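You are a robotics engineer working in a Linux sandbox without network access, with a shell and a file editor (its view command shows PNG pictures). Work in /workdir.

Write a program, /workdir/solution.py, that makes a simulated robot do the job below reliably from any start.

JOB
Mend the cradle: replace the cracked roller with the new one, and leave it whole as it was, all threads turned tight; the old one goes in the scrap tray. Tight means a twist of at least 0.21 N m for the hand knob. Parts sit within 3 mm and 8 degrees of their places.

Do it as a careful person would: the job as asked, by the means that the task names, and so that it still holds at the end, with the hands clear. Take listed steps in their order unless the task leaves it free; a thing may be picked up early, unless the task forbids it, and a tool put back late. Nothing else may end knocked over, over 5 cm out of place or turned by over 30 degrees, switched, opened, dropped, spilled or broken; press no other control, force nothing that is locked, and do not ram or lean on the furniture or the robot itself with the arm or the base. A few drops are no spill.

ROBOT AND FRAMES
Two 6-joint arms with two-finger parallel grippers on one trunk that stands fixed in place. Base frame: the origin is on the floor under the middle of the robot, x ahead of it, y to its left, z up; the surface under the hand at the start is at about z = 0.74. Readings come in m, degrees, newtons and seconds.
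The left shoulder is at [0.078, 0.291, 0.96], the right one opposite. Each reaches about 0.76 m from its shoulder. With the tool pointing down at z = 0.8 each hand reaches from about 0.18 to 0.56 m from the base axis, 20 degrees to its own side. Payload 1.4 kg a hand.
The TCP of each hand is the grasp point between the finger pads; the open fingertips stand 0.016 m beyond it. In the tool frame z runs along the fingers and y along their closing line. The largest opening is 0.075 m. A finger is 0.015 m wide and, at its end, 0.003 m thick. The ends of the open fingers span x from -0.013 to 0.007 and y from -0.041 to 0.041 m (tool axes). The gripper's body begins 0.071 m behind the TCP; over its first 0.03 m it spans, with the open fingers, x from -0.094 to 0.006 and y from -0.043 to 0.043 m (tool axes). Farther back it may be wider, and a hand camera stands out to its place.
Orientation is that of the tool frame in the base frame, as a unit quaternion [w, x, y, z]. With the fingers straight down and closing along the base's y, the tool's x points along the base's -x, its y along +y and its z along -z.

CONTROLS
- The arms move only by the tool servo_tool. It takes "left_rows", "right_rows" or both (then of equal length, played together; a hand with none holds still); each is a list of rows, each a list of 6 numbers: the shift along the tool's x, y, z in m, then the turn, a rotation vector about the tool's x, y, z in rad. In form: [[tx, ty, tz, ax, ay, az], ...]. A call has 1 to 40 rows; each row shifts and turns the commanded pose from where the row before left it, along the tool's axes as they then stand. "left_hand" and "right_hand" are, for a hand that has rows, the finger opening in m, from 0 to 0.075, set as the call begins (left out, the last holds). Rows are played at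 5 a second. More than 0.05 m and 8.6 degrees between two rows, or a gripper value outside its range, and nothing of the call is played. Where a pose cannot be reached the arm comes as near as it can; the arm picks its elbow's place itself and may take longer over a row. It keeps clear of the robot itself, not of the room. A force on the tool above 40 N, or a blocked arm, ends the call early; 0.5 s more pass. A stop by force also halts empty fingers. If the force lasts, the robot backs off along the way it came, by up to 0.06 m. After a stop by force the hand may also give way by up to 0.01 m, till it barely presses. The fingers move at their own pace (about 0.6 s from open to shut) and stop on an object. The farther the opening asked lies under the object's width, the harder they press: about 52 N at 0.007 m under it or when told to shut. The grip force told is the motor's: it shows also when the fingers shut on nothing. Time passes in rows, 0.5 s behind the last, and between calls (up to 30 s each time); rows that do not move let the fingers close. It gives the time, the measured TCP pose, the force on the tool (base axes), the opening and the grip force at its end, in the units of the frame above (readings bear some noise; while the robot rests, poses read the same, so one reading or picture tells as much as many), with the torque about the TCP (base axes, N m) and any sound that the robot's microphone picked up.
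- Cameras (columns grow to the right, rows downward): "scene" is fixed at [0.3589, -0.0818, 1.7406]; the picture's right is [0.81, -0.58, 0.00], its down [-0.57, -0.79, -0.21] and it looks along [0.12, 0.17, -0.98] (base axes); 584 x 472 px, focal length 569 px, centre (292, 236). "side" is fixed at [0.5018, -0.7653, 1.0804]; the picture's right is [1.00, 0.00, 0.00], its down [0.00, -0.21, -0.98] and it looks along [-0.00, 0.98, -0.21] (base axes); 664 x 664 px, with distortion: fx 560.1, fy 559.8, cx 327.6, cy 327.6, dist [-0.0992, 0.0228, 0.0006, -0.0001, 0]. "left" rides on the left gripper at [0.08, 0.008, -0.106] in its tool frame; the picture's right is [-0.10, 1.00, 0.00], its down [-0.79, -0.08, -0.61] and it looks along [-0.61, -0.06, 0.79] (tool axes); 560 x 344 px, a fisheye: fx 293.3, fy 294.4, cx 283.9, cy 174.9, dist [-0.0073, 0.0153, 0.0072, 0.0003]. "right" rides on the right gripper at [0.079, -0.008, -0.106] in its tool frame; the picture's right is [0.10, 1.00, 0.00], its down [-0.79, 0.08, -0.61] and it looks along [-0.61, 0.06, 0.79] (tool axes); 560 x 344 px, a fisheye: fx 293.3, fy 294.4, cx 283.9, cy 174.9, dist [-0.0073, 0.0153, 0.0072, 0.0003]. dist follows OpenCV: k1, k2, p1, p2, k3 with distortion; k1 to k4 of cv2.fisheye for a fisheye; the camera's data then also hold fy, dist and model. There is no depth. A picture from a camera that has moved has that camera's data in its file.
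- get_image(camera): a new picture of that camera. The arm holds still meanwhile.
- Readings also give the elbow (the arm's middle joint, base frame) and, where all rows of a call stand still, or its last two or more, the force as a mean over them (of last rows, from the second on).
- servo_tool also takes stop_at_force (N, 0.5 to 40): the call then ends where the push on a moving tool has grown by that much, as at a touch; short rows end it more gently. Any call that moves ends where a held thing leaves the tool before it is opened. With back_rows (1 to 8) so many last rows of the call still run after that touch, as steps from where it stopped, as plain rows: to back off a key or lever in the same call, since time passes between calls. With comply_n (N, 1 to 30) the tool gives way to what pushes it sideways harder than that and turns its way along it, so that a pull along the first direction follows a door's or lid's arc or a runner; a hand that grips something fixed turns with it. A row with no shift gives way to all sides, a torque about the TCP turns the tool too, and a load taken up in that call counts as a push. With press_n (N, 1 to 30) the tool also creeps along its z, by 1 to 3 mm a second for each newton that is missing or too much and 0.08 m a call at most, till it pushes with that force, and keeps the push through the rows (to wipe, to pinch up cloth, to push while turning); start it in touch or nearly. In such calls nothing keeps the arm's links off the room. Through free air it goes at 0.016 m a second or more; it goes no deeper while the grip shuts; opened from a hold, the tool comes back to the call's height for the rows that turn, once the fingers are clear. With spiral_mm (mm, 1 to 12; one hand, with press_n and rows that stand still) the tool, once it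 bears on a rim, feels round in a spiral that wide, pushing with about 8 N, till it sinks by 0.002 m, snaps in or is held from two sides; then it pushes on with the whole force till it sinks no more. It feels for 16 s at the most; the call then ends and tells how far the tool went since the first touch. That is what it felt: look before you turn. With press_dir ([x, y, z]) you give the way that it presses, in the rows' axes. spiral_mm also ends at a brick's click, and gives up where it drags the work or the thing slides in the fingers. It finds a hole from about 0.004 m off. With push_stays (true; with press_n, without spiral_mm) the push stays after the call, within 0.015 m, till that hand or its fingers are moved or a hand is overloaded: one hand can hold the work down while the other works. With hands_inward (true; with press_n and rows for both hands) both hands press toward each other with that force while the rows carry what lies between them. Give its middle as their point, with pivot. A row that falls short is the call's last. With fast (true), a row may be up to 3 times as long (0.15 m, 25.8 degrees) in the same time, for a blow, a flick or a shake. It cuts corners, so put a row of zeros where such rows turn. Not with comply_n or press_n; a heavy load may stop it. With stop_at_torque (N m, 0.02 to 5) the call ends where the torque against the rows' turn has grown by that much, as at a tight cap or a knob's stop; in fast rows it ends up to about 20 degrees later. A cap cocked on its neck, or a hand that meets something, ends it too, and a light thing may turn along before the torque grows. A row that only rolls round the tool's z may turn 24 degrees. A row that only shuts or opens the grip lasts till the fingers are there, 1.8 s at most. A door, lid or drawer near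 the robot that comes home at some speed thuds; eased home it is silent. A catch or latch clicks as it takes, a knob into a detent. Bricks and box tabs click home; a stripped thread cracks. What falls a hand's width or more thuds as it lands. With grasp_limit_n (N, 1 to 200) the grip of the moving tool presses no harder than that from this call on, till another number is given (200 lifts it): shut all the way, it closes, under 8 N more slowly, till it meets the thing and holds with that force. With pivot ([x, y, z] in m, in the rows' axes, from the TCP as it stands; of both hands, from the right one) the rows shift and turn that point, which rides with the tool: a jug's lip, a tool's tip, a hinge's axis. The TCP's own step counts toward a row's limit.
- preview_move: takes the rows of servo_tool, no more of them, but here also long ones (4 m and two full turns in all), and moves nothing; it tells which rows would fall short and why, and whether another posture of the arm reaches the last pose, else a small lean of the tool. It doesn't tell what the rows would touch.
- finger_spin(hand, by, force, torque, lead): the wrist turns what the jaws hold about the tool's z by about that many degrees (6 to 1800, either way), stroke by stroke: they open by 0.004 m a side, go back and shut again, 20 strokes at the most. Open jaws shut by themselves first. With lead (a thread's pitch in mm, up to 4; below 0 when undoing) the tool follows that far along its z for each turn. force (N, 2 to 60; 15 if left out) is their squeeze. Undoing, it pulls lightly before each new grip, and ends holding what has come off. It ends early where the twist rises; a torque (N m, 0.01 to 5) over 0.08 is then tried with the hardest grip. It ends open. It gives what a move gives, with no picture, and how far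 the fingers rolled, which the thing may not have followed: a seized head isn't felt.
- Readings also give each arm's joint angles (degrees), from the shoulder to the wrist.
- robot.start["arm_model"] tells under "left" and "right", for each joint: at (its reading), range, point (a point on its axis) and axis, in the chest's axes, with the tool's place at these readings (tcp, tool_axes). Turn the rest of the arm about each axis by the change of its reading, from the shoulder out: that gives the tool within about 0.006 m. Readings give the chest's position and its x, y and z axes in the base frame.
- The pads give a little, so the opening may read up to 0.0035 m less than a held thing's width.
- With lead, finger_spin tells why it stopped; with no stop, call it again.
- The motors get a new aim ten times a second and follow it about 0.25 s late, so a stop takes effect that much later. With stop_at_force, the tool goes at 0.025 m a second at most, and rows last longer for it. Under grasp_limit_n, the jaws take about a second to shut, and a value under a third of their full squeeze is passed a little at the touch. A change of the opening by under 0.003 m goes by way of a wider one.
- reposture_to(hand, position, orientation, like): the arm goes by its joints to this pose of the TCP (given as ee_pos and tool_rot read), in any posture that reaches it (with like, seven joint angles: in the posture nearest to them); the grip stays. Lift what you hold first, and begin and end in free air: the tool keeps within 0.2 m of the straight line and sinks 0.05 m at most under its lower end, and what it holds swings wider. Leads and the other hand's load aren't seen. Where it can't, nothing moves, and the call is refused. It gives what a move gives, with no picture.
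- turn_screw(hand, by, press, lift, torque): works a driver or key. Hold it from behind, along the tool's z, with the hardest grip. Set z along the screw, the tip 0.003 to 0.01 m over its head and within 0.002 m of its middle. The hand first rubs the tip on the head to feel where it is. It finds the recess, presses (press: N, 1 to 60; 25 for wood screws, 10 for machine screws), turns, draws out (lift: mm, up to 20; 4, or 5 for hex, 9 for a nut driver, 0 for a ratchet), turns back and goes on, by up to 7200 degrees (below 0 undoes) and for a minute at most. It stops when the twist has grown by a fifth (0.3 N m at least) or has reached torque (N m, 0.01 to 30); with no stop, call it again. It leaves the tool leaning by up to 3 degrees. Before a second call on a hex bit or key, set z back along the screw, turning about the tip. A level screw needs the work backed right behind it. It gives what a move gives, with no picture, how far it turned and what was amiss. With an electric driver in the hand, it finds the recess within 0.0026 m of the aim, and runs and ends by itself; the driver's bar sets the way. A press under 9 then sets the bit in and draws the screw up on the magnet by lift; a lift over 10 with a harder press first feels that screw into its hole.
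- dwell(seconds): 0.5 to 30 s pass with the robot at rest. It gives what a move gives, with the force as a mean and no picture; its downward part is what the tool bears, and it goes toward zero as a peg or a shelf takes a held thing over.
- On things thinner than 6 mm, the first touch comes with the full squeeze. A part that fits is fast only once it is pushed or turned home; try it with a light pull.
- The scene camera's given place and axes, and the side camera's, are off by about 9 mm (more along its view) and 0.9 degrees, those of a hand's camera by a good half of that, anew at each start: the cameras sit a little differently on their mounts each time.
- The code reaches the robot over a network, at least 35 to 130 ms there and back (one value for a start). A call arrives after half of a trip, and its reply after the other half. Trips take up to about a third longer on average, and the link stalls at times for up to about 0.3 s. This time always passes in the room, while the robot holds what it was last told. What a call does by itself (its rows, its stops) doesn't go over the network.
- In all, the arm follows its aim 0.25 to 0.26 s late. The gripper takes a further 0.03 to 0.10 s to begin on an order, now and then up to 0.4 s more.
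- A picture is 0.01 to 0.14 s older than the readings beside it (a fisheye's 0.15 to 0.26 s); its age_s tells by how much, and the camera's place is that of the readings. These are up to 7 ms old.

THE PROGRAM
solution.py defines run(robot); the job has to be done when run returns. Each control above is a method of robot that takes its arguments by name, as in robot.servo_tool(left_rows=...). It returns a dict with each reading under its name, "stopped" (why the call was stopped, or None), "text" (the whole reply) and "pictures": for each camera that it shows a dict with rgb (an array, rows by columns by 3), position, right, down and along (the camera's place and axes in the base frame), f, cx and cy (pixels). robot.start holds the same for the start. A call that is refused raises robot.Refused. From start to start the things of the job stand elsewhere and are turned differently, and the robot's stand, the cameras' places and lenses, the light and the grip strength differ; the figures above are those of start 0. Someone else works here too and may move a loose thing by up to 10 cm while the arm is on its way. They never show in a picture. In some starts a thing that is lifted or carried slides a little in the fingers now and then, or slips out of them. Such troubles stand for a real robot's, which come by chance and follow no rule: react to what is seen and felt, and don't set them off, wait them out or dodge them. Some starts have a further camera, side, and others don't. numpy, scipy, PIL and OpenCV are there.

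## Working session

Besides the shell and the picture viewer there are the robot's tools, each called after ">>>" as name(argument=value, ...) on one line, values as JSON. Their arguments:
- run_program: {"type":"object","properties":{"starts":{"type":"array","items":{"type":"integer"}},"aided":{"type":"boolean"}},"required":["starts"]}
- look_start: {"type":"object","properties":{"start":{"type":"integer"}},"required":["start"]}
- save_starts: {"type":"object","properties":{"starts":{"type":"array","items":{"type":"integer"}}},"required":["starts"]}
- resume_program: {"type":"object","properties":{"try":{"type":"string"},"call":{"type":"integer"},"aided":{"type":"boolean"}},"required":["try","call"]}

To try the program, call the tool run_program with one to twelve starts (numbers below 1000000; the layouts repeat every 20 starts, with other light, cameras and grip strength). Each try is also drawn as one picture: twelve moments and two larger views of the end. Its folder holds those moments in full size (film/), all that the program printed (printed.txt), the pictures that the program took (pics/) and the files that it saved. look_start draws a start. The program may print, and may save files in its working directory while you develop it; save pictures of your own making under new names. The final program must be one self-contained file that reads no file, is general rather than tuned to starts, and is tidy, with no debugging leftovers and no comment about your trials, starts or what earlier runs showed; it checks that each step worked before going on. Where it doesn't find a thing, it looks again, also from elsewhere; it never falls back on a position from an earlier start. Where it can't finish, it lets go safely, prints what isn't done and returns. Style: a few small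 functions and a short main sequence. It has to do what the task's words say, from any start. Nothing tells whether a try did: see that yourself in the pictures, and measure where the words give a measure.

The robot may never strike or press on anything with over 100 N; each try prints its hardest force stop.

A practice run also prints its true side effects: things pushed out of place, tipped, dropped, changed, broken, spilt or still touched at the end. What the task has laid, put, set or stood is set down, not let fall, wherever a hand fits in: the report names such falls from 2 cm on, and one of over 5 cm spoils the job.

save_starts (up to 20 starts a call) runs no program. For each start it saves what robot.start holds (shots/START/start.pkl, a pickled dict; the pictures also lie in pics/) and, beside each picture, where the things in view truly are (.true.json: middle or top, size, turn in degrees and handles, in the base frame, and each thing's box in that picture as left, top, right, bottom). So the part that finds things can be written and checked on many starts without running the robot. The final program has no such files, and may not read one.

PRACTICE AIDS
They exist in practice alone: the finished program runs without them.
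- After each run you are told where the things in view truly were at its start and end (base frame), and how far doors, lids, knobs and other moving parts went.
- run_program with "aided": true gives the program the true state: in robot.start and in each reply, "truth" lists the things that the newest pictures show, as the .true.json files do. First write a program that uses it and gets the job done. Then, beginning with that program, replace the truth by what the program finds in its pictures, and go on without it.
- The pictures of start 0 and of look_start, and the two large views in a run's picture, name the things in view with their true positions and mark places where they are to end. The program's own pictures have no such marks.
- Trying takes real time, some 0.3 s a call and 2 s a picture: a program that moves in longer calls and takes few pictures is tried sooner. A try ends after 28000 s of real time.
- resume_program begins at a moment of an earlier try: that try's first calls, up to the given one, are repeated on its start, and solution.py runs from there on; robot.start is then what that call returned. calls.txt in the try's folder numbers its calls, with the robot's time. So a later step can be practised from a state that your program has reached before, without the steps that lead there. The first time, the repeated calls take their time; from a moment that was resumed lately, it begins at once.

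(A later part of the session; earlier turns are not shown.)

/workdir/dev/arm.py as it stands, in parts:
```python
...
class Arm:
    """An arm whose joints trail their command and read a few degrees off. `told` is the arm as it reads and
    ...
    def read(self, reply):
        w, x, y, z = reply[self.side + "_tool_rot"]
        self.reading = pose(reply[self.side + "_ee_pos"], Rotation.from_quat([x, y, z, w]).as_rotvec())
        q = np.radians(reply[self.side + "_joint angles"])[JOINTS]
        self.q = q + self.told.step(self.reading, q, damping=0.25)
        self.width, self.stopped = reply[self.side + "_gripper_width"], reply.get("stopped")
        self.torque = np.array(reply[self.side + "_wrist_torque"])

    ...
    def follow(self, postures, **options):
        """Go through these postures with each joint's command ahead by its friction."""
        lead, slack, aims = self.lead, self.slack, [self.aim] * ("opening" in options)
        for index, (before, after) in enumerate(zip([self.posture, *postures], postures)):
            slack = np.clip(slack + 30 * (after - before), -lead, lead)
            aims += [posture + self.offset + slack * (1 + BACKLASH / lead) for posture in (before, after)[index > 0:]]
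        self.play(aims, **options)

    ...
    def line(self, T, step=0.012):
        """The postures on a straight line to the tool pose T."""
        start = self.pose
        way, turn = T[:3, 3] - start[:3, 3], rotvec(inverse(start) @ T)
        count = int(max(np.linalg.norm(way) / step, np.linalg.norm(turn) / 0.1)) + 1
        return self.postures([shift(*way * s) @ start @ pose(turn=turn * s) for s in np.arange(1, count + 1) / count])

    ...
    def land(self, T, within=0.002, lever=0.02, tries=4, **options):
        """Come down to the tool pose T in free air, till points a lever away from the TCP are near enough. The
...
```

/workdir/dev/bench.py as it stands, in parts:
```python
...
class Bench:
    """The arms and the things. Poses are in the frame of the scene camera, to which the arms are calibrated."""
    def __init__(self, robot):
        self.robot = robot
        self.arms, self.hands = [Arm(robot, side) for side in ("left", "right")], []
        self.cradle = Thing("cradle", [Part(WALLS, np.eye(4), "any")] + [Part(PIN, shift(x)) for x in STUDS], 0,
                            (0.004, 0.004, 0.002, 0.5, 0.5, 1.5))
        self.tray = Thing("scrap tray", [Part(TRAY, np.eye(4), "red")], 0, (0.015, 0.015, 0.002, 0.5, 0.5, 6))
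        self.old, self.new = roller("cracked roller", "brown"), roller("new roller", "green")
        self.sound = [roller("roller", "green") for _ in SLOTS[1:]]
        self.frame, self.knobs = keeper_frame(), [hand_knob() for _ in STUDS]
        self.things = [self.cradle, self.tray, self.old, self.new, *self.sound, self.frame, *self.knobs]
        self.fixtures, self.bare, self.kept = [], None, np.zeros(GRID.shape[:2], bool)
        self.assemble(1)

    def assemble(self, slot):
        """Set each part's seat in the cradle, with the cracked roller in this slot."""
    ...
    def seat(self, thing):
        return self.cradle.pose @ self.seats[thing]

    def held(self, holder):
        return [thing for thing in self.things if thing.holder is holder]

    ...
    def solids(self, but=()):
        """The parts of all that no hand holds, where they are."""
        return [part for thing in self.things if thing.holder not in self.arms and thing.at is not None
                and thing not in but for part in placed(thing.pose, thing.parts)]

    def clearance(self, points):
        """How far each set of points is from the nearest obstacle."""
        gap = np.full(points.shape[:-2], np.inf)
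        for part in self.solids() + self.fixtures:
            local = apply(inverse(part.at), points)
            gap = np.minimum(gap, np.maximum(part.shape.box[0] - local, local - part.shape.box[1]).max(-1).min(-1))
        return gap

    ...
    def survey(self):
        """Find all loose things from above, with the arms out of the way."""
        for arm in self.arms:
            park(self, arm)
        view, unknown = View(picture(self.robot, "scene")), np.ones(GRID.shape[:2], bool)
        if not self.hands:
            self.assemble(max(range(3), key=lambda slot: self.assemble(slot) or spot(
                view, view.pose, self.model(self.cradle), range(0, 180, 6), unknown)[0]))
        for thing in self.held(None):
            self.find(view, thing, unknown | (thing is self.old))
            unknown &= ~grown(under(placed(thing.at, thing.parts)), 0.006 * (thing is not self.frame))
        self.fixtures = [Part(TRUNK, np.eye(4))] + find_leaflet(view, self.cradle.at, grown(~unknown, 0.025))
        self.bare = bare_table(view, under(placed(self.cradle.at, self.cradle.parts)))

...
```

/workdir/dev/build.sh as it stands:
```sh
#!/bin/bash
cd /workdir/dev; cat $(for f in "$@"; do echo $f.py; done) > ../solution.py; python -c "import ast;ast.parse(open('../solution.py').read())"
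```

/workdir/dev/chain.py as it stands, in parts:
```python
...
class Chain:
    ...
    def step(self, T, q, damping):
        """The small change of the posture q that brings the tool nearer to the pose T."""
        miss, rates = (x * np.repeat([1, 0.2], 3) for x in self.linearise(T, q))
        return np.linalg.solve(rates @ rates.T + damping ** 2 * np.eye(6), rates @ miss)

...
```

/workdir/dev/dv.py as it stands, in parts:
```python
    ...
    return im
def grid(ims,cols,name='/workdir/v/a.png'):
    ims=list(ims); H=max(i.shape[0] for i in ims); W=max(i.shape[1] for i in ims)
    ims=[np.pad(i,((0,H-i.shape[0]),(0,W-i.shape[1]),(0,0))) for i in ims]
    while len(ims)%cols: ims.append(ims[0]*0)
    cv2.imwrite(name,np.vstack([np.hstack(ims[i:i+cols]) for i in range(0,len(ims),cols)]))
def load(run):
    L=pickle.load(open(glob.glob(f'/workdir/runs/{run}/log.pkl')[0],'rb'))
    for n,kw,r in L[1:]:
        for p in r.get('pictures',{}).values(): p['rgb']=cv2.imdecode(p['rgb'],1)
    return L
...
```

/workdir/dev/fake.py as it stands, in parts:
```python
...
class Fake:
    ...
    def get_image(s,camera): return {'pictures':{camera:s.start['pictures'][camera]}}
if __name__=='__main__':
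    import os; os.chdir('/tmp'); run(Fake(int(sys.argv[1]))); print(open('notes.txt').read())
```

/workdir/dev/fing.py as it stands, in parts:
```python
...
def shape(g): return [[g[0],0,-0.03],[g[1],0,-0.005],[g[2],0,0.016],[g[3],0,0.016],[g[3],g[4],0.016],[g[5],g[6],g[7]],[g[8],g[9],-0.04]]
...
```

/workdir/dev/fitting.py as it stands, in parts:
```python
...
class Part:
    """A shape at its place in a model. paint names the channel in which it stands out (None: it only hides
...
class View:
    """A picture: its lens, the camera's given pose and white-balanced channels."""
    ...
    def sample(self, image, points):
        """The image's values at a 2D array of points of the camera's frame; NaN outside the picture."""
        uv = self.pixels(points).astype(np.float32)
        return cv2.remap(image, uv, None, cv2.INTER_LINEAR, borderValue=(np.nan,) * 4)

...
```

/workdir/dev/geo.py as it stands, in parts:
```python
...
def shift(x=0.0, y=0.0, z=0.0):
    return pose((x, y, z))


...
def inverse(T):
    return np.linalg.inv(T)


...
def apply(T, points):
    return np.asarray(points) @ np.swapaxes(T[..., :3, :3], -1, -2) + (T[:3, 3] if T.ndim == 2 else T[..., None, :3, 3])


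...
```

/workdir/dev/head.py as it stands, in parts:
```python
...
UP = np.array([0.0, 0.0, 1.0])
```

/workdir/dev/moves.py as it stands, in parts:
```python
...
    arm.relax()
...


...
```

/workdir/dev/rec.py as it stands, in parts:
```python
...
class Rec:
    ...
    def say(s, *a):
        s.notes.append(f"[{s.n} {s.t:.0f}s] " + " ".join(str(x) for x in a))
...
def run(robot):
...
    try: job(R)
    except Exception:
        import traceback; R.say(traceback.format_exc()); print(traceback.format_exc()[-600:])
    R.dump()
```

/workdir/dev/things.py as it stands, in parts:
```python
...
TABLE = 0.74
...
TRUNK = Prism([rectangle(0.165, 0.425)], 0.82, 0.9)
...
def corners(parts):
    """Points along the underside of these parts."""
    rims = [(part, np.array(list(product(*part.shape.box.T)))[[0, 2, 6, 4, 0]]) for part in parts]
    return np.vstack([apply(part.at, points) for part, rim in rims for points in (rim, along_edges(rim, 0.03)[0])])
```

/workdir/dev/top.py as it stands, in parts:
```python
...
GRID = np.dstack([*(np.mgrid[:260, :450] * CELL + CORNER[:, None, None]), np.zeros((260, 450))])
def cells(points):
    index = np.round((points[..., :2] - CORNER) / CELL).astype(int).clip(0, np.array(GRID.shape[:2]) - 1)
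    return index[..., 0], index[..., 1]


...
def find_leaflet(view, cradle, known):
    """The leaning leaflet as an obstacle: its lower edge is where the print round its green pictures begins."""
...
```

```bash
    tools = axis @ knob_grasps(headings, tilts).reshape(len(tilts), -1, 4, 4)
    costs, spans = np.array([strain(bench, arm, tools, knob.opening) for arm in bench.hands]), {180: 0, 120: 1, 60: 3.5}
    worst = [ndimage.maximum_filter1d(costs, span // 5 + 1, mode="constant", cval=np.inf) + extra for span, extra in spans.items()]
    span, hand, tilt, middle = best_of(np.array(worst), "turn the hand knob")
    half = list(spans)[span] / 2
    say("   strokes", bench.hands[hand].side, tilts[tilt], headings[middle] - half, headings[middle] + half)  #D
    return Strokes(bench.hands[hand], tilts[tilt], headings[middle] - half, headings[middle] + half)

E
cat > moves.py <<'E'

# ------------------------------------------------------------------ getting about

def travel(bench, arm, T, chain=None, **options):
    """Bring the tool to the pose T: up, across as low as is safe, and down."""
    for other in bench.arms:
        if other is not arm and not chain:
            park(bench, other)
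    goal = (chain or arm.true).solve(T)[0]
    hull = np.vstack([hand_hull(OPEN)] + [corners(placed(load.at, load.parts)) for load in bench.held(arm)])
    ends = [(arm.pose, arm.q), (arm.true.forward(goal), goal)]
    for level in np.arange(min(end[2, 3] for end, _ in ends), 1.08, 0.012):
        up, down = ([q] + arm.postures([shift(z=z) @ end for z in np.arange(level - end[2, 3], 0, -0.025)[::-1]], q)
                    for end, q in ends)
        points = apply(arm.true.forward(np.linspace(up[-1], down[-1], 25)), hull)
        if min(bench.clearance(points).min(), points[..., 2].min() - TABLE) > (0.02 if bench.hands else 0.06):
            break
    say("   travel", arm.side, "level %.3f" % level, T[:3, 3] * 1000)  #D
    arm.follow([*up[1:], up[-1], down[-1], *down[::-1], goal], **options)


def park(bench, arm):
    """Fold an arm to its side, out of the other's way and out of the scene camera's view."""
    if not arm.parked:
        shoulder = arm.told.points[0]
        T = shift(*shoulder[:2], 1.02) @ yawed(80 * np.sign(shoulder[1])) @ shift(0.22) @ pointing(0)
        travel(bench, arm, T, arm.told)
        arm.parked = True


def viewpoint(bench, arm, x, back, extra, yaw, lean):
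    """A tool pose from which the hand's camera sees the cradle, tilted no more than the reach asks for."""
    target = shift(*apply(bench.cradle.at, [x, 0, DECK]))
    tools = np.array([target @ pointing(arm.true.azimuth(target), tilt + extra, lean) @ yawed(yaw * share) @ shift(z=-back)
                      for share in (1, 0.6, 0.3) for tilt in range(0, 60, 3)])
    tools[:, 2, 3] = tools[:, 2, 3].clip(TABLE + 0.15)
    q, ok = arm.true.solve(tools)
    ok &= (q[:, 2] > 0.5) & (bench.clearance(apply(tools, hand_hull(OPEN))) > 0.04)
    return tools[np.argmax(ok)] if ok.any() else None


def calibrate(bench, arm):
    """Learn how the arm really stands, from six pictures of the cradle."""
    arm.true, shots = Chain(bench.robot.start, arm.side), []
    for way in ((0, 0.13, 5, 0, 0), (0, 0.1, 0, 0, -15), (0.06, 0.11, 0, 45, 0), (-0.05, 0.08, 10, 70, 0),
                (0, 0.1, 25, 0, 15), (-0.05, 0.09, 10, -70, 0)):
        T = viewpoint(bench, arm, *way)
        if T is not None:
            travel(bench, arm, T)
            shots.append((arm.posture, picture(bench.robot, arm.side)))
    if len(shots) < 4:
        return False
    arm.mount = find_mount(arm, [shot for _, shot in shots])
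    cradle, model, sightings, worst = bench.cradle.at, bench.model(bench.cradle), [], np.inf
    for q, shot in shots:
        view, camera, start = View(shot), arm.true.forward(q) @ inverse(arm.mount), cradle
        if not sightings:
            near = grown(under(placed(cradle, model)), 0.08)
            start = spot(view, camera, model, heading(cradle[:, 0]) + np.arange(-12, 13, 4), near)[1]
        found = fit(view, inverse(camera) @ start, model, (0.02, 0.02, 0.02, 5, 5, 5), hand_parts(arm), span=45)
        say("   cal %.2f" % found.share(), err(camera @ found.pose, cradle))  #D
        globals()["shot"](view, found, hand_parts(arm))  #D
        if found.share() > 0.55:
            sightings.append((q, cradle @ inverse(found.pose) @ arm.mount))
            worst = fit_joints(arm, sightings)
    say("calib", arm.side, len(sightings), round(worst, 1), np.degrees(arm.true.rest - arm.told.rest), arm.true.base[:3, 3] * 1000)  #D
    if len(sightings) < 4 or worst > 12:
        raise Trouble(f"the {arm.side} hand's pictures of the cradle do not agree")
    return True


# ------------------------------------------------------------------ taking, laying and fitting things

def reach_for(bench, arm, thing, grasp):
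    """Bring the open fingers round a thing, looking at it on the way."""
    travel(bench, arm, thing.pose @ grasp @ shift(z=-0.06), opening=thing.opening)
    bench.look(arm, thing, span=45)
    arm.land(thing.pose @ grasp @ shift(z=-0.028), within=0.004)
    bench.look(arm, thing)
    arm.land(thing.pose @ grasp, tries=3)


def check_grip(arm, thing):
    if not thing.width[0] < arm.width < thing.width[1]:
        raise Trouble(f"the fingers are not on the {thing.name}")


def take(bench, arm, thing, grasp):
    say("take", thing.name, arm.side, grasp[:3, 3] * 1000, "tool z", (thing.pose @ grasp)[:3, 2], versus(bench, thing))  #D
    reach_for(bench, arm, thing, grasp)
    arm.grip(0)
    say("   width", arm.width, versus(bench, thing))  #D
    check_grip(arm, thing)
    thing.at, thing.holder = inverse(grasp), arm
    arm.rise(0.03, step=0.005)
    bench.look(arm)
    say("   lifted", versus(bench, thing))  #D


def let_go(arm, thing):
    arm.relax()
    arm.grip(thing.opening)
    arm.follow(arm.line(arm.pose @ shift(z=-0.035)))


def best_turn(bench, thing, goals):
    """The goal, turned in a way that makes no difference to the thing, that suits the hand that holds it best."""
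    goals = goals[:, None] @ thing.turns
    return best_of(strain(bench, thing.holder, goals @ inverse(thing.at), thing.opening), f"put the {thing.name} there")


def set_down(bench, thing, place):
    """Lower a held thing onto a place right under it and let go."""
    arm = thing.holder
    arm.land(shift(z=0.012) @ place @ inverse(thing.at), within=0.004, tries=2)
    arm.settle(0.03)
    check_grip(arm, thing)
    thing.pass_to(None)
    thing.at = upright(thing.at, thing.at[2, 3])
    let_go(arm, thing)
    say("   laid", thing.name, "dz %.1f" % ((thing.at[2, 3] - place[2, 3]) * 1000), versus(bench, thing))  #D


def lay(bench, thing, place):
    travel(bench, thing.holder, shift(z=0.03) @ place @ inverse(thing.at))
    set_down(bench, thing, place)


def lay_aside(bench, thing):
    """Lay a held thing on the free place that suits its hand best."""
    places, costs = free_places(bench, thing)
    places = places[:, None] @ thing.turns[::3]
    costs = costs[:, None] + strain(bench, thing.holder, places @ inverse(thing.at), thing.opening)
    lay(bench, thing, places[best_of(costs, f"put the {thing.name} aside")])


def bring_near(bench, thing, goals):
    """Move a thing to a free place from which some hand can take it to one of the goals."""
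    picks, puts = pick_costs(bench, thing, thing.pose, bench.hands), put_costs(bench, thing, goals, bench.hands)
    hand, grasp = best_of(picks, f"reach the {thing.name}")
    take(bench, bench.hands[hand], thing, thing.grasps[grasp])
    places, costs = free_places(bench, thing)
    ways = np.transpose(np.unravel_index(np.argsort(puts + thing.awkward, axis=None)[:20], puts.shape))
    costs = costs + np.min([puts[hand, grasp] + strain(bench, bench.hands[hand], places @ thing.grasps[grasp], thing.opening)
                            for hand, grasp in ways], axis=0)
    best = np.argsort(costs)[:300]
    places = places[best, None] @ thing.turns[::3]
    costs = costs[best, None] + strain(bench, thing.holder, places @ inverse(thing.at), thing.opening)
    lay(bench, thing, places[best_of(costs, f"bring the {thing.name} nearer")])


def carry_costs(bench, thing, goals):
    return pick_costs(bench, thing, thing.pose, bench.hands) + put_costs(bench, thing, goals, bench.hands)


def fetch(bench, thing, goals):
    """Take a thing so that the same hand can bring it to one of the goals."""
    costs = carry_costs(bench, thing, goals)
    if not np.isfinite(costs).any():
        bring_near(bench, thing, goals)
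        costs = carry_costs(bench, thing, goals)
    hand, grasp = best_of(costs, f"carry the {thing.name} to its place")
    take(bench, bench.hands[hand], thing, thing.grasps[grasp])


def wiggle(arm, radius):
    """Feel round for a hole while leaning on it lightly."""
    centre = shift(z=-0.003) @ arm.pose
    arm.follow(arm.postures([shift(*xy) @ centre for xy in [*circle(radius / 2, 8), *circle(radius, 12), (0, 0), (0, 0)]]))


def insert(bench, thing, turn, mouth, seated, lever):
    """Fit a held thing into the cradle. It is free at `mouth` over its seat, and is in when under `seated`."""
    arm = thing.holder

    def over_seat(height):
        return shift(z=height) @ bench.seat(thing) @ turn @ inverse(thing.at)

    def height():
        return thing.pose[2, 3] - bench.seat(thing)[2, 3]

    travel(bench, arm, over_seat(mouth + 0.025))
    bench.look(arm, bench.cradle, span=30)
    for _ in range(6):
        arm.land(over_seat(mouth + 0.005), within=0.003, lever=lever)
        bench.look(arm, bench.cradle)
        arm.land(over_seat(mouth + 0.005), within=0.001, lever=lever, tries=6)
        say("   above", err(thing.pose, bench.seat(thing) @ turn), "true", in_cradle(bench, thing))  #D
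        arm.settle(mouth + 0.015)
        say("   down %.1f" % (height() * 1000), "true", in_cradle(bench, thing))  #D
        if height() > seated:
            wiggle(arm, 0.004)
            arm.settle(mouth + 0.01)
            say("   wiggled %.1f" % (height() * 1000), "true", in_cradle(bench, thing))  #D
        bench.look(arm, bench.cradle)
        say("   seen %.1f" % (height() * 1000))  #D
        if height() < seated:
            return
        arm.rise(mouth + 0.008 - height())
    raise Trouble(f"the {thing.name} does not go into its place")

E
cat > knobs.py <<'E'

# ------------------------------------------------------------------ the hand knobs

def arc(arm, axis, tilt, start, end, step, rise=0.0):
    """The postures that take the fingers round a knob from one heading to another."""
    shares = np.linspace(0, 1, int(np.ceil(abs(end - start) / step)) + 1)[1:]
    return arm.postures([shift(z=rise * s) @ axis @ knob_grasps([start + (end - start) * s], [tilt])[0] for s in shares])


def knob_axis(knob):
    return shift(*knob.pose[:3, 3])


def swing(knob, strokes, start, end):
    """Open the fingers and take them round the knob to the start of a stroke."""
    arm, axis, step = strokes.arm, knob_axis(knob), np.interp(strokes.tilt, [0, 25], [20, 9])
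    arm.follow(arc(arm, shift(z=0.007) @ axis, strokes.tilt, start, start + (end - start) / 100, step)
               + arc(arm, shift(z=0.007) @ axis, strokes.tilt, start, end, step), opening=knob.opening, pace=20)
    arm.land(axis @ knob_grasps([end], [strokes.tilt])[0], within=0.003, tries=3)


def engage(bench, knob, strokes, end):
    """Bring the open fingers round a knob on its stud, at this end of the strokes."""
    middle = (strokes.low + strokes.high) / 2
    reach_for(bench, strokes.arm, knob, inverse(knob.pose) @ knob_axis(knob) @ knob_grasps([middle], [strokes.tilt])[0])
    swing(knob, strokes, middle, end)


def comes_off(arm):
    """Whether the knob follows a light pull."""
    before = arm.pose
    arm.rise(0.008, step=0.004)
    say("   pull %.1f" % ((arm.pose[2, 3] - before[2, 3]) * 1000))  #D
    if arm.pose[2, 3] - before[2, 3] > 0.004:
        return True
    arm.follow(arm.line(before, 0.004))
    return False


def unscrew(bench, knob):
    """Turn a knob off its stud and lay it on the table."""
    if knob.holder is bench.cradle:
        strokes = plan_strokes(bench, knob)
        arm, span = strokes.arm, strokes.high - strokes.low
        engage(bench, knob, strokes, strokes.low)
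        for _ in range(int(10 * 360 / span)):
            rise = PITCH * span / 360 * (knob.at[2, 3] < STUD - 0.005)
            arm.follow(arc(arm, knob_axis(knob), strokes.tilt, strokes.low, strokes.high, 15, rise), opening=0, pace=20)
            check_grip(arm, knob)
            knob.at = shift(z=rise) @ knob.at
            say("   stroke", arm.width, err(arm.pose, knob_axis(knob) @ knob_grasps([strokes.high], [strokes.tilt])[0]), "true", in_cradle(bench, knob))  #D
            if knob.at[2, 3] > DECK + 5.4 * PITCH and comes_off(arm):
                break
            swing(knob, strokes, strokes.high, strokes.low)
        else:
            raise Trouble("a hand knob does not come off")
        knob.at, knob.holder = inverse(knob_grasps([0], [strokes.tilt])[0]), arm
        arm.rise(0.015)
        bench.look(arm)
        lay_aside(bench, knob)


def tighten(bench, knob):
    """Turn a knob that the fingers are round down its stud until it is tight."""
    strokes = knob.strokes
    arm, span, stops = strokes.arm, strokes.high - strokes.low, 0
    for _ in range(int(10 * 360 / span)):
        before, slow = heading(arm.pose[:, 1]), knob.at[2, 3] < DECK + 1.5 * PITCH
        arm.follow(arc(arm, knob_axis(knob), strokes.tilt, strokes.high, strokes.low, 3 if slow else 8, -PITCH * span / 360),
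                   opening=0, stop_at_torque=0.3)
        check_grip(arm, knob)
        turned = (before - heading(arm.pose[:, 1]) + 60) % 360 - 60
        knob.at = shift(z=max(-PITCH * turned / 360, DECK - knob.at[2, 3])) @ knob.at
        say("   stroke %.0f" % turned, arm.width, arm.torque, "true", in_cradle(bench, knob), versus(bench, bench.cradle))  #D
        stops = stops + 1 if arm.stopped else 0
        if stops >= 2 and turned < 15:
            return let_go(arm, knob)
        swing(knob, strokes, strokes.high - turned, strokes.high)
    raise Trouble("a hand knob does not get tight")


def screw_on(bench, knob):
    """Put a knob back on its stud and tighten it."""
    strokes = knob.strokes = plan_strokes(bench, knob)
    if knob.holder is bench.cradle:
        engage(bench, knob, strokes, strokes.high)
    else:
        grasps = knob_grasps(range(0, 360, 15), [strokes.tilt])
        grasp = best_of(strain(bench, strokes.arm, knob.pose @ grasps, knob.opening), "reach the hand knob")
        take(bench, strokes.arm, knob, grasps[grasp])
        turn = yawed(strokes.high + 90 - heading((bench.seat(knob) @ inverse(knob.at))[:, 1]))
        insert(bench, knob, turn, STUD - DECK, 0.0105, 0.01)
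        knob.at, knob.holder = shift(z=6.4 * PITCH) @ bench.seats[knob], bench.cradle
    tighten(bench, knob)

E
cat > job.py <<'E'

# ------------------------------------------------------------------ the job

def get_ready(bench):
    """Find the things, calibrate the arms that can get at the cradle and keep a place free for the frame."""
    bench.survey()
    hands = [arm for arm in bench.arms if np.linalg.norm((bench.cradle.at[:3, 3] - arm.told.points[0])[:2]) < 0.66]
    bench.hands = [arm for arm in hands if calibrate(bench, arm)]
    if not bench.hands:
        raise Trouble("the cradle is out of reach")
    bench.kept = grown(under(placed(plan_aside(bench, bench.frame)[2], bench.frame.parts)), 0.02)


def lay_new_roller_ready(bench):
    """If the new roller can only be had by an awkward grasp, lay it where it can be taken well."""
    shut = [bench.frame, bench.old, *bench.knobs]
    bench.things = [thing for thing in bench.things if thing not in shut]
    try:
        costs = carry_costs(bench, bench.new, bench.seat(bench.new)[None])
    finally:
        bench.things += shut
    say("   direct %.1f" % costs.min())  #D
    if costs.min() > 5:
        bring_near(bench, bench.new, shift(z=0.02) @ bench.seat(bench.new)[None])


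def lift_frame_off(bench):
    if bench.frame.holder is bench.cradle:
        arm, grasp, _ = plan_aside(bench, bench.frame)
        take(bench, arm, bench.frame, grasp)
        lay_aside(bench, bench.frame)


def scrap_old_roller(bench):
    old = bench.old
    spots = np.array([shift(x, y, old.height + 0.004) for x, y in ((0, 0), (-0.015, 0), (0.015, 0))])
    fetch(bench, old, bench.tray.at @ spots)
    index, turn = best_turn(bench, old, bench.tray.at @ spots)
    place = spots[index] @ old.turns[turn]
    travel(bench, old.holder, shift(z=0.06) @ bench.tray.at @ place @ inverse(old.at))
    bench.look(old.holder, bench.tray, span=45)
    set_down(bench, old, bench.tray.at @ place)


def put_back(bench, thing, mouth, lever):
    """Fit the new roller or the frame into the cradle."""
    fetch(bench, thing, bench.seat(thing)[None])
    arm = thing.holder
    insert(bench, thing, thing.turns[best_turn(bench, thing, bench.seat(thing)[None])[1]], mouth, 0.004, lever)
    thing.at, thing.holder = bench.seats[thing], bench.cradle
    let_go(arm, thing)
    say("   put", in_cradle(bench, thing))  #D


def recover(bench):
    """Get both hands empty and clear, and look at the table anew."""
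    for arm in bench.hands:
        if arm.parked:
            continue
        for load in bench.held(arm):
            if not load.width[0] < arm.width < load.width[1]:
                load.pass_to(None)
        if not bench.held(arm) and not arm.opening:
            arm.grip(min(OPEN, arm.width + 0.014))
        arm.rise(0.03)
        for load in bench.held(arm):
            lay_aside(bench, load)
    bench.survey()


def attempt(bench, step, *arguments):
    """Do a step; after trouble, recover and do it again."""
    for tries_left in range(4, -1, -1):
        try:
            say("STEP", step.__name__)  #D
            if tries_left < 4:
                recover(bench)
            return step(bench, *arguments)
        except Trouble as trouble:
            say("TROUBLE", trouble)  #D
            if not tries_left:
                raise


def job(robot):
    bench = Bench(robot)
    attempt(bench, get_ready)
    attempt(bench, lay_new_roller_ready)
    for knob in bench.knobs:
        attempt(bench, unscrew, knob)
    attempt(bench, lift_frame_off)
    attempt(bench, scrap_old_roller)
    attempt(bench, put_back, bench.new, RIM + 0.003 - AXLE, 0.07)
    attempt(bench, put_back, bench.frame, STUD - RIM, 0.12)
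    for knob in bench.knobs[::-1]:
        attempt(bench, screw_on, knob)
    for arm in bench.hands:
        park(bench, arm)

E
python - <<'E'
s=open('/workdir/dev/rec.py').read()
s=s.replace("def run(robot):\n    global say\n    R = Rec(robot); say = R.say",'''def true_of(bench, thing, T=None):
    names = {"cradle": "roller cradle", "new roller": "roller"}
    c = things(REC, names.get(thing.name, thing.name))
    if not c: return None
    T = thing.pose if T is None else T
    return min(c, key=lambda t: np.linalg.norm(np.array(t["centre"]) - T[:3, 3]))
def versus(bench, thing, T=None):
    T = thing.pose if T is None else T
    t = true_of(bench, thing, T)
    if t is None: return ""
    return "| truth-me %s yaw %.0f foot %.3f tilt %s" % (((np.array(t["centre"][:2]) - T[:2, 3]) * 1000).round(), (t["yaw"] - heading(T[:, 1]) + 180) % 180 - 90, t["foot_top_z"][0], t["tilt"])
def in_cradle(bench, thing):
    t, c = true_of(bench, thing), true_of(bench, bench.cradle)
    if t is None or c is None: return ""
    yaw = c["yaw"] + 180 * round((heading(bench.cradle.at[:, 0]) - c["yaw"]) / 180)
    p = apply(inverse(shift(*c["centre"][:2], TABLE) @ yawed(yaw) @ bench.seats[thing]), t["centre"]) - [0, 0, {"hand knob": .008, "keeper frame": .015}.get(thing.name, 0)]
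    return "%s yaw %.0f tilt %s" % ((p * 1000).round(1), (t["yaw"] - c["yaw"] + 90) % 180 - 90, t["tilt"])
FITS = []
def shot(view, found, hiding, more=False):
    parts = placed(found.pose, found.parts)
    uv = [view.pixels(visible_outline(view, p, parts + list(hiding))[0]) for p in parts if p.paint]
    FITS.append((REC.n, np.vstack(uv).astype(np.float32)))
def run(robot):
    global say, REC
    R = REC = Rec(robot); say = R.say''')
s=s.replace('''pickle.dump(s.log, open("log.pkl", "wb"));''','''pickle.dump(s.log, open("log.pkl", "wb")); pickle.dump(FITS, open("fits.pkl", "wb"));''')
open('/workdir/dev/rec.py','w').write(s)
E
echo './build.sh head geo chain arm shapes fitting things top eye bench plans moves knobs job rec' > mk.sh; chmod +x mk.sh; ./mk.sh; wc -l ../solution.py; python -c "
import pickle; S=pickle.load(open('parked.pkl','rb')); print(sorted(S))"
```

```text
1402 ../solution.py
[0, 1, 2, 3, 4, 5, 7, 9, 10, 12, 17, 19]
```

```bash
cd /workdir/dev; cat > dry.py <<'E'
# planner dry run: real scene picture, kinematic arms, no hand looks
import sys,time,os
exec(open('/workdir/dev/fake.py').read().split("if __name__")[0])
S=pickle.load(open('/workdir/dev/parked.pkl','rb'))
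def grid(ims,cols,name='/workdir/v/a.png'):
    while len(ims)%cols: ims.append(ims[0]*0)
    cv2.imwrite(name,np.vstack([np.hstack(ims[i:i+cols]) for i in range(0,len(ims),cols)]))
Bench.look=lambda *a,**k:None
calibrate=lambda b,a:True
check_grip=lambda *a:None
Arm.settle=lambda s,d:s.follow(s.line(shift(z=-(d-.018 if d==.03 else d-.010))@s.pose))
Arm.land=lambda s,T,**k:s.follow(s.line(T))
comes_off=lambda a:True
tighten=lambda b,k:let_go(k.strokes.arm,k)
_ins=insert
def insert(b,t,turn,*a):
    travel(b,t.holder,shift(z=.04)@b.seat(t)@turn@inverse(t.at)); t.holder.land(b.seat(t)@turn@inverse(t.at))
def attempt(b,step,*a):
    global B; B=b; say('STEP',step.__name__); step(b,*a)
    for t in b.held(None):
        cv2.polylines(IM(),[np.array(cells(apply(t.at,corners(t.parts[:1])[:5]))).T[:,::-1].astype(np.int32)],True,(0,0,255),1)
def IM():
    global im
    if im is None:
        v=View(F.start['pictures']['scene']); im=np.nan_to_num(v.sample(F.start['pictures']['scene']['rgb'].astype(np.float32),apply(inverse(v.pose),GRID+TABLE*UP)))[...,::-1].astype(np.uint8).copy()
        im[B.bare]=im[B.bare]*[.7,1,1]
        for p in B.fixtures[1:]: cv2.polylines(im,[np.array(cells(apply(p.at,[[-.24,0,0],[.24,0,0],[.24,.3,0],[-.24,.3,0]]))).T[:,::-1].astype(np.int32)],True,(255,0,0),1)
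    return im
os.chdir('/tmp'); ims=[]
for i in map(int,sys.argv[2:]):
    F=Fake(i); im=None
    if i in S: F.start['pictures']['scene']=S[i][0]
    t=time.time(); run(F); N=open('notes.txt').read().split('\n')
    if sys.argv[1]=='v': print('\n'.join(N))
    else: print(i,'%.0fs'%(time.time()-t),' '.join(x.split('] ')[1].strip().replace('plan ','').replace('the ','').replace('strokes','S').replace('hand knob','K').replace('keeper frame','F').replace('to its place','').replace('roller','R')+';' for x in N if any(k in x for k in(' plan ','strokes ','direct')) and '] ' in x))
    ims.append(cv2.putText(IM()[::-1,::-1][20:260,60:420].copy(),str(i),(3,14),0,.5,(0,0,255),1))
grid(ims,5 if len(ims)>12 else 4)
E
python dry.py v 4 | cut -c1-150
```

```text
>", line 1324, in job
  File "/workdir/dev/dry.py", line 19, in attempt
    global B; B=b; say('STEP',step.__name__); step(b,*a)
                                              ~~~~^^^^^^
  File "<string>", line 1243, in get_ready
  File "<string>", line 819, in survey
  File "<string>", line 968, in park
  File "<string>", line 957, in travel
  File "<string>", line 796, in clearance
  File "<string>", line 791, in solids
  File "<string>", line 569, in pose
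ValueError: matmul: Input operand 0 does not have enough dimensions (has 0, gufunc core with signature (n?,k),(k,m?)->(n?,m?) requires 1)

[0 0s] STEP get_ready
[0 0s] Traceback (most recent call last):
  File "<string>", line 1399, in run
  File "<string>", line 1324, in job
  File "/workdir/dev/dry.py", line 19, in attempt
    global B; B=b; say('STEP',step.__name__); step(b,*a)
                                              ~~~~^^^^^^
  File "<string>", line 1243, in get_ready
  File "<string>", line 819, in survey
  File "<string>", line 968, in park
  File "<string>", line 957, in travel
  File "<string>", line 796, in clearance
  File "<string>", line 791, in solids
  File "<string>", line 569, in pose
ValueError: matmul: Input operand 0 does not have enough dimensions (has 0, gufunc core with signature (n?,k),(k,m?)->(n?,m?) requires 1)
```

```bash
cd /workdir/dev; python - <<'E'
s=open('bench.py').read()
s=s.replace("""        self.fixtures, self.bare, self.kept = [], None, np.zeros(GRID.shape[:2], bool)
        self.assemble(1)
""","""        self.seats, self.leaflet, self.bare, self.kept = {}, [], None, np.zeros(GRID.shape[:2], bool)
""")
s=s.replace("self.solids() + self.fixtures:","self.solids() + self.leaflet + [Part(TRUNK, np.eye(4))]:")
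s=s.replace("self.fixtures = [Part(TRUNK, np.eye(4))] + find_leaflet(","self.leaflet = find_leaflet(")
open('bench.py','w').write(s)
E
sed -i 's/B.fixtures\[1:\]/B.leaflet/' dry.py; ./mk.sh; python dry.py v 4 | cut -c1-150
```

```text
[0 0s] STEP get_ready
[0 0s]    travel left level 0.969 [  98.2   516.56 1020.  ]
[1 4s]    travel right level 0.970 [  98.2  -516.76 1020.  ]
[3 9s]    find cradle 0.81 0.98 | truth-me [ 6. -2.] yaw -0 foot 0.740 tilt 0
[3 9s]    find scrap tray 0.62 0.86 | truth-me [ 7. -2.] yaw -0 foot 0.740 tilt 0
[3 9s]    find new roller 0.82 0.99 | truth-me [ 5. -3.] yaw -0 foot 0.740 tilt 0
[3 9s]    plan put the keeper frame aside 1.6
[3 9s] STEP lay_new_roller_ready
[3 9s]    direct 3.7
[3 9s] STEP unscrew
[3 9s]    plan turn the hand knob 1.2
[3 9s]    strokes left 10 -120.0 60.0
[3 9s]    travel left level 0.974 [495.5   64.85 878.29]
[9 26s]    stroke 0.0748 [ 0.24 -1.07  0.73 -0.07 -0.23 -0.1 ] true [0.2 0.7 0. ] yaw 0 tilt 0
[12 34s]    stroke 0.0748 [ 0.24 -1.07  0.73 -0.07 -0.23 -0.1 ] true [0.2 0.7 0. ] yaw 0 tilt 0
[15 42s]    stroke 0.0748 [ 0.24 -1.07  0.73 -0.07 -0.23 -0.1 ] true [0.2 0.7 0. ] yaw 0 tilt 0
[18 50s]    stroke 0.0748 [ 0.24 -1.07  0.73 -0.07 -0.23 -0.1 ] true [0.2 0.7 0. ] yaw 0 tilt 0
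[21 58s]    stroke 0.0748 [ 0.24 -1.07  0.73 -0.07 -0.23 -0.1 ] true [0.2 0.7 0. ] yaw 0 tilt 0
[24 66s]    stroke 0.0748 [ 0.24 -1.07  0.73 -0.07 -0.23 -0.1 ] true [0.2 0.7 0. ] yaw 0 tilt 0
[27 74s]    stroke 0.0748 [ 0.24 -1.07  0.73 -0.07 -0.23 -0.1 ] true [0.2 0.7 0. ] yaw 0 tilt 0
[30 82s]    stroke 0.0748 [ 0.24 -1.07  0.73 -0.07 -0.23 -0.1 ] true [0.2 0.7 0. ] yaw 0 tilt 0
[33 90s]    stroke 0.0748 [ 0.24 -1.07  0.73 -0.07 -0.23 -0.1 ] true [0.2 0.7 0. ] yaw 0 tilt 0
[36 98s]    stroke 0.0748 [ 0.24 -1.07  0.73 -0.07 -0.23 -0.1 ] true [0.2 0.7 0. ] yaw 0 tilt 0
[39 106s]    stroke 0.0748 [ 0.24 -1.07  0.73 -0.07 -0.23 -0.1 ] true [0.2 0.7 0. ] yaw 0 tilt 0
[40 107s]    plan put the hand knob aside 1.4
[40 107s]    travel left level 0.863 [397.63 -60.   791.2 ]
[46 117s]    laid hand knob dz 1.6 | truth-me [114. 118.] yaw -33 foot 0.798 tilt 0
[46 117s] STEP unscrew
[46 117s]    plan turn the hand knob 0.0
[46 117s]    strokes left 0 -125.0 55.0
[46 117s]    travel left level 0.859 [333.94 169.01 879.5 ]
[52 130s]    stroke 0.0748 [-1.24 -0.15 -1.95  0.13  0.29 -0.1 ] true [0.1 0.7 0. ] yaw 0 tilt 0
[55 137s]    stroke 0.0748 [-1.24 -0.15 -1.95  0.13  0.29 -0.1 ] true [0.1 0.7 0. ] yaw 0 tilt 0
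[58 145s]    stroke 0.0748 [-1.23 -0.15 -1.95  0.13  0.29 -0.1 ] true [0.1 0.7 0. ] yaw 0 tilt 0
[61 153s]    stroke 0.0748 [-1.23 -0.16 -1.95  0.13  0.29 -0.1 ] true [0.1 0.7 0. ] yaw 0 tilt 0
[64 160s]    stroke 0.0748 [-1.23 -0.16 -1.96  0.13  0.29 -0.1 ] true [0.1 0.7 0. ] yaw 0 tilt 0
[67 168s]    stroke 0.0748 [-1.22 -0.16 -1.96  0.13  0.29 -0.1 ] true [0.1 0.7 0. ] yaw 0 tilt 0
[70 175s]    stroke 0.0748 [-1.22 -0.16 -1.96  0.13  0.29 -0.1 ] true [0.1 0.7 0. ] yaw 0 tilt 0
[73 183s]    stroke 0.0748 [-1.21 -0.16 -1.96  0.13  0.29 -0.1 ] true [0.1 0.7 0. ] yaw 0 tilt 0
[76 191s]    stroke 0.0748 [-1.21 -0.16 -1.96  0.13  0.29 -0.1 ] true [0.1 0.7 0. ] yaw 0 tilt 0
[79 198s]    stroke 0.0748 [-1.21 -0.16 -1.96  0.13  0.29 -0.1 ] true [0.1 0.7 0. ] yaw 0 tilt 0
[82 206s]    stroke 0.0748 [-1.2  -0.16 -1.96  0.13  0.29 -0.1 ] true [0.1 0.7 0. ] yaw 0 tilt 0
[83 207s]    plan put the hand knob aside 0.9
[83 207s]    travel left level 0.876 [280.5   20.87 791.5 ]
[89 220s]    laid hand knob dz 5.6 | truth-me [ 61. 150.] yaw 87 foot 0.798 tilt 0
[89 220s] STEP lift_frame_off
[89 220s]    plan put the keeper frame aside 1.6
[89 220s] take keeper frame left [  1.  -74.   30.5] tool z [ 0.  0. -1.] | truth-me [ 6. -2.] yaw -0 foot 0.792 tilt 0
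[89 220s]    travel left level 0.873 [459.72 176.31 882.5 ]
[93 228s]    width 0.0748 | truth-me [ 6. -2.] yaw -0 foot 0.792 tilt 0
[94 231s]    lifted | truth-me [ 5. -2.] yaw -0 foot 0.792 tilt 0
[94 231s]    plan put the keeper frame aside 1.6
[94 231s]    travel left level 1.065 [471.62 473.03 800.5 ]
[100 244s]    laid keeper frame dz 2.4 | truth-me [   5. -309.] yaw 12 foot 0.792 tilt 0
[100 244s] STEP scrap_old_roller
[100 244s]    plan carry the cracked roller to its place 1.1
[100 244s] take cracked roller left [-0. -1.  6.] tool z [ 0.  0. -1.] | truth-me [ 6. -2.] yaw -0 foot 0.758 tilt 0
[100 244s]    travel left level 1.049 [421.21 114.29 848.5 ]
[104 255s]    width 0.0748 | truth-me [ 6. -2.] yaw -0 foot 0.758 tilt 0
[105 258s]    lifted | truth-me [ 6. -1.] yaw -0 foot 0.758 tilt 0
[105 258s]    plan put the cracked roller there 0.2
[105 258s]    travel left level 0.869 [238.99 230.79 833.47]
[111 271s]    laid cracked roller dz 5.2 | truth-me [ 183. -120.] yaw -5 foot 0.758 tilt 0
[111 271s] STEP put_back
[111 271s]    plan carry the new roller to its place 3.7
[111 271s] take new roller right [-2.73 21.04  4.74] tool z [ 0.51  0.19 -0.84] | truth-me [ 5. -3.] yaw -0 foot 0.740 tilt 0
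[111 271s]    travel left level 0.859 [  98.2   516.56 1020.  ]
[112 275s]    travel right level 0.818 [576.07 -29.93 818.43]
[116 286s]    width 0.075 | truth-me [ 5. -3.] yaw -0 foot 0.740 tilt 0
[117 289s]    lifted | truth-me [ 3. -5.] yaw -0 foot 0.740 tilt 0
[117 289s]    plan put the new roller there 0.8
[117 289s]    travel right level 0.886 [408.84  96.03 827.94]
[122 299s]    put [55.8  0.4 -0.5] yaw 0 tilt 0
[122 299s] STEP put_back
[122 299s]    plan carry the keeper frame to its place 0.0
[122 299s] take keeper frame left [  1.  -74.   30.5] tool z [ 0.  0. -1.] | truth-me [   5. -309.] yaw 12 foot 0.792 tilt 0
[122 299s]    travel right level 0.847 [  98.2  -516.76 1020.  ]
[123 307s]    travel left level 0.833 [473.24 472.82 832.88]
[127 316s]    width 0.0748 | truth-me [   5. -309.] yaw 12 foot 0.792 tilt 0
[128 318s]    lifted | truth-me [   4. -309.] yaw 12 foot 0.792 tilt 0
[128 318s]    plan put the keeper frame there 0.0
[128 318s]    travel left level 1.069 [459.72 176.31 862.5 ]
[133 331s]    put [-0.  0.  0.] yaw 0 tilt 0
[133 331s] STEP screw_on
[133 331s]    plan turn the hand knob 0.0
[133 331s]    strokes left 0 -125.0 55.0
[133 331s]    plan reach the hand knob 0.0
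[133 331s] take hand knob left [-0.97 -0.26 21.5 ] tool z [ 0.  0. -1.] | truth-me [ 61. 150.] yaw 87 foot 0.798 tilt 0
[133 331s]    travel left level 0.863 [280.12  16.47 827.1 ]
[137 339s]    width 0.0748 | truth-me [ 61. 150.] yaw 87 foot 0.798 tilt 0
[138 341s]    lifted | truth-me [ 60. 152.] yaw 88 foot 0.798 tilt 0
[138 341s]    travel left level 0.847 [334.18 167.61 859.5 ]
[143 352s] STEP screw_on
[143 352s]    plan turn the hand knob 1.2
[143 352s]    strokes left 10 -120.0 60.0
[143 352s]    plan reach the hand knob 0.4
[143 352s] take hand knob left [-2.37  0.   21.2 ] tool z [ 0.17 -0.   -0.98] | truth-me [114. 118.] yaw -33 foot 0.798 tilt 0
[143 352s]    travel left level 0.858 [385.17 -63.06 821.88]
[147 360s]    width 0.0748 | truth-me [114. 118.] yaw -33 foot 0.798 tilt 0
[148 362s]    lifted | truth-me [113. 120.] yaw -32 foot 0.798 tilt 0
[148 362s]    travel left level 0.844 [505.39  56.4  859.2 ]
[153 370s]    travel left level 0.986 [  98.2   516.56 1020.  ]
```

```bash
cd /workdir/dev; python dry.py s 0 1 2 3 4 5 7 9 10 12 17 19 2>&1 | cut -c1-520
```

```text
0 17s put F aside 3.0; direct 7.1; reach new R 5.2; bring new R nearer 4.1; turn K 4.9; S left 35 -60.0 0.0; put K aside 2.4; turn K 0.0; S left 0 -125.0 55.0; put K aside 0.8; put F aside 3.0; put F aside 2.5; carry cracked R  0.7; put cracked R there 0.0; carry new R  1.7; put new R there 0.9; carry F  1.1; put F there 0.5; turn K 0.0; S left 0 -125.0 55.0; reach K 0.0; turn K 4.9; S left 35 -60.0 0.0; reach K 1.4;
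1 14s put F aside 2.5; direct 2.3; turn K 2.3; S left 35 -85.0 35.0; put K aside 2.4; turn K 0.0; S left 0 -125.0 55.0; put K aside 0.6; put F aside 2.5; put F aside 2.5; carry cracked R  2.3; put cracked R there 0.7; carry new R  2.3; put new R there 1.1; carry F  0.0; put F there 0.0; turn K 0.0; S left 0 -125.0 55.0; reach K 0.0; turn K 2.3; S left 35 -85.0 35.0; reach K 1.2;
Traceback (most recent call last):
  File "<string>", line 1398, in run
  File "<string>", line 1323, in job
  File "/workdir/dev/dry.py", line 19, in attempt
    global B; B=b; say('STEP',step.__name__); step(b,*a)
                                              ~~~~^^^^^^
  File "<string>", line 1247, in get_ready
  File "<string>", line 916, in plan_aside
  File "<string>", line 906, in best_of
Trouble: no hand can put the keeper frame aside

2 3s 
3 14s put F aside 3.4; direct 8.1; reach new R 5.7; bring new R nearer 5.6; turn K 5.6; S left 35 -55.0 5.0; put K aside 2.3; turn K 0.0; S left 0 -125.0 55.0; put K aside 0.8; put F aside 3.1; put F aside 2.8; carry cracked R  3.6; put cracked R there 0.6; carry new R  2.2; put new R there 1.1; carry F  0.6; put F there 0.3; turn K 0.0; S left 0 -125.0 55.0; reach K 0.0; turn K 5.6; S left 35 -55.0 5.0; reach K 1.3;
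4 15s put F aside 1.6; direct 3.7; turn K 1.2; S left 10 -120.0 60.0; put K aside 1.4; turn K 0.0; S left 0 -125.0 55.0; put K aside 0.9; put F aside 1.6; put F aside 1.6; carry cracked R  1.1; put cracked R there 0.2; carry new R  3.7; put new R there 0.8; carry F  0.0; put F there 0.0; turn K 0.0; S left 0 -125.0 55.0; reach K 0.0; turn K 1.2; S left 10 -120.0 60.0; reach K 0.4;
5 13s put F aside 2.1; direct 6.7; reach new R 5.1; bring new R nearer 4.3; turn K 1.8; S left 20 -90.0 30.0; put K aside 1.7; turn K 0.0; S left 0 -115.0 65.0; put K aside 1.4; put F aside 2.1; put F aside 2.1; carry cracked R  0.7; put cracked R there 0.0; carry new R  1.1; put new R there 0.5; carry F  0.0; put F there 0.0; turn K 0.0; S left 0 -115.0 65.0; reach K 0.0; turn K 1.8; S left 20 -90.0 30.0; reach K 0.8;
7 9s put F aside 4.0; direct 1.7; turn K 0.0; S right 0 -125.0 55.0; put K aside 1.0; turn K 0.0; S right 0 -100.0 80.0; put K aside 0.9; put F aside 4.0; put F aside 4.0; carry cracked R  1.2; put cracked R there 0.5; carry new R  1.7; put new R there 0.5; carry F  0.0; put F there 0.0; turn K 0.0; S right 0 -100.0 80.0; reach K 0.0; turn K 0.0; S right 0 -125.0 55.0; reach K 0.0;
9 14s put F aside 5.2; direct 4.5; turn K 6.5; S right 35 0.0 60.0; put K aside 2.3; turn K 0.0; S left 0 -125.0 55.0; put K aside 1.0; put F aside 5.2; put F aside 4.7; carry cracked R  1.1; put cracked R there 0.0; carry new R  4.5; put new R there 1.2; carry F  1.1; put F there 0.5; turn K 0.0; S left 0 -125.0 55.0; reach K 0.0; turn K 6.5; S right 35 0.0 60.0; reach K 1.2;
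10 12s put F aside 3.2; direct 1.4; turn K 0.0; S right 0 -120.0 60.0; put K aside 0.8; turn K 0.0; S right 0 -75.0 105.0; put K aside 0.6; put F aside 3.2; put F aside 3.2; carry cracked R  1.2; put cracked R there 0.2; carry new R  1.4; put new R there 0.7; carry F  0.0; put F there 0.0; turn K 0.0; S right 0 -75.0 105.0; reach K 0.0; turn K 0.0; S right 0 -120.0 60.0; reach K 0.0;
12 17s put F aside 2.2; direct 8.0; reach new R 5.8; bring new R nearer 3.9; turn K 6.1; S left 35 -60.0 0.0; put K aside 2.6; turn K 0.0; S left 0 -125.0 55.0; put K aside 0.7; put F aside 2.2; put F aside 1.9; carry cracked R  1.5; put cracked R there 0.8; carry new R  3.0; put new R there 1.0; carry F  0.7; put F there 0.4; turn K 0.0; S left 0 -125.0 55.0; reach K 0.0; turn K 6.1; S left 35 -60.0 0.0; reach K 1.6;
Traceback (most recent call last):
  File "<string>", line 1398, in run
  File "<string>", line 1323, in job
  File "/workdir/dev/dry.py", line 19, in attempt
    global B; B=b; say('STEP',step.__name__); step(b,*a)
                                              ~~~~^^^^^^
  File "<string>", line 1247, in get_ready
  File "<string>", line 916, in plan_aside
  File "<string>", line 906, in best_of
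Trouble: no hand can put the keeper frame aside

17 3s 
19 10s put F aside 3.3; direct 2.3; turn K 0.0; S right 0 -110.0 70.0; put K aside 0.9; turn K 0.0; S right 0 -90.0 90.0; put K aside 0.9; put F aside 3.3; put F aside 3.1; carry cracked R  0.7; put cracked R there 0.0; carry new R  2.3; put new R there 1.0; carry F  0.5; put F there 0.3; turn K 0.0; S right 0 -90.0 90.0; reach K 0.0; turn K 0.0; S right 0 -110.0 70.0; reach K 0.0;
```

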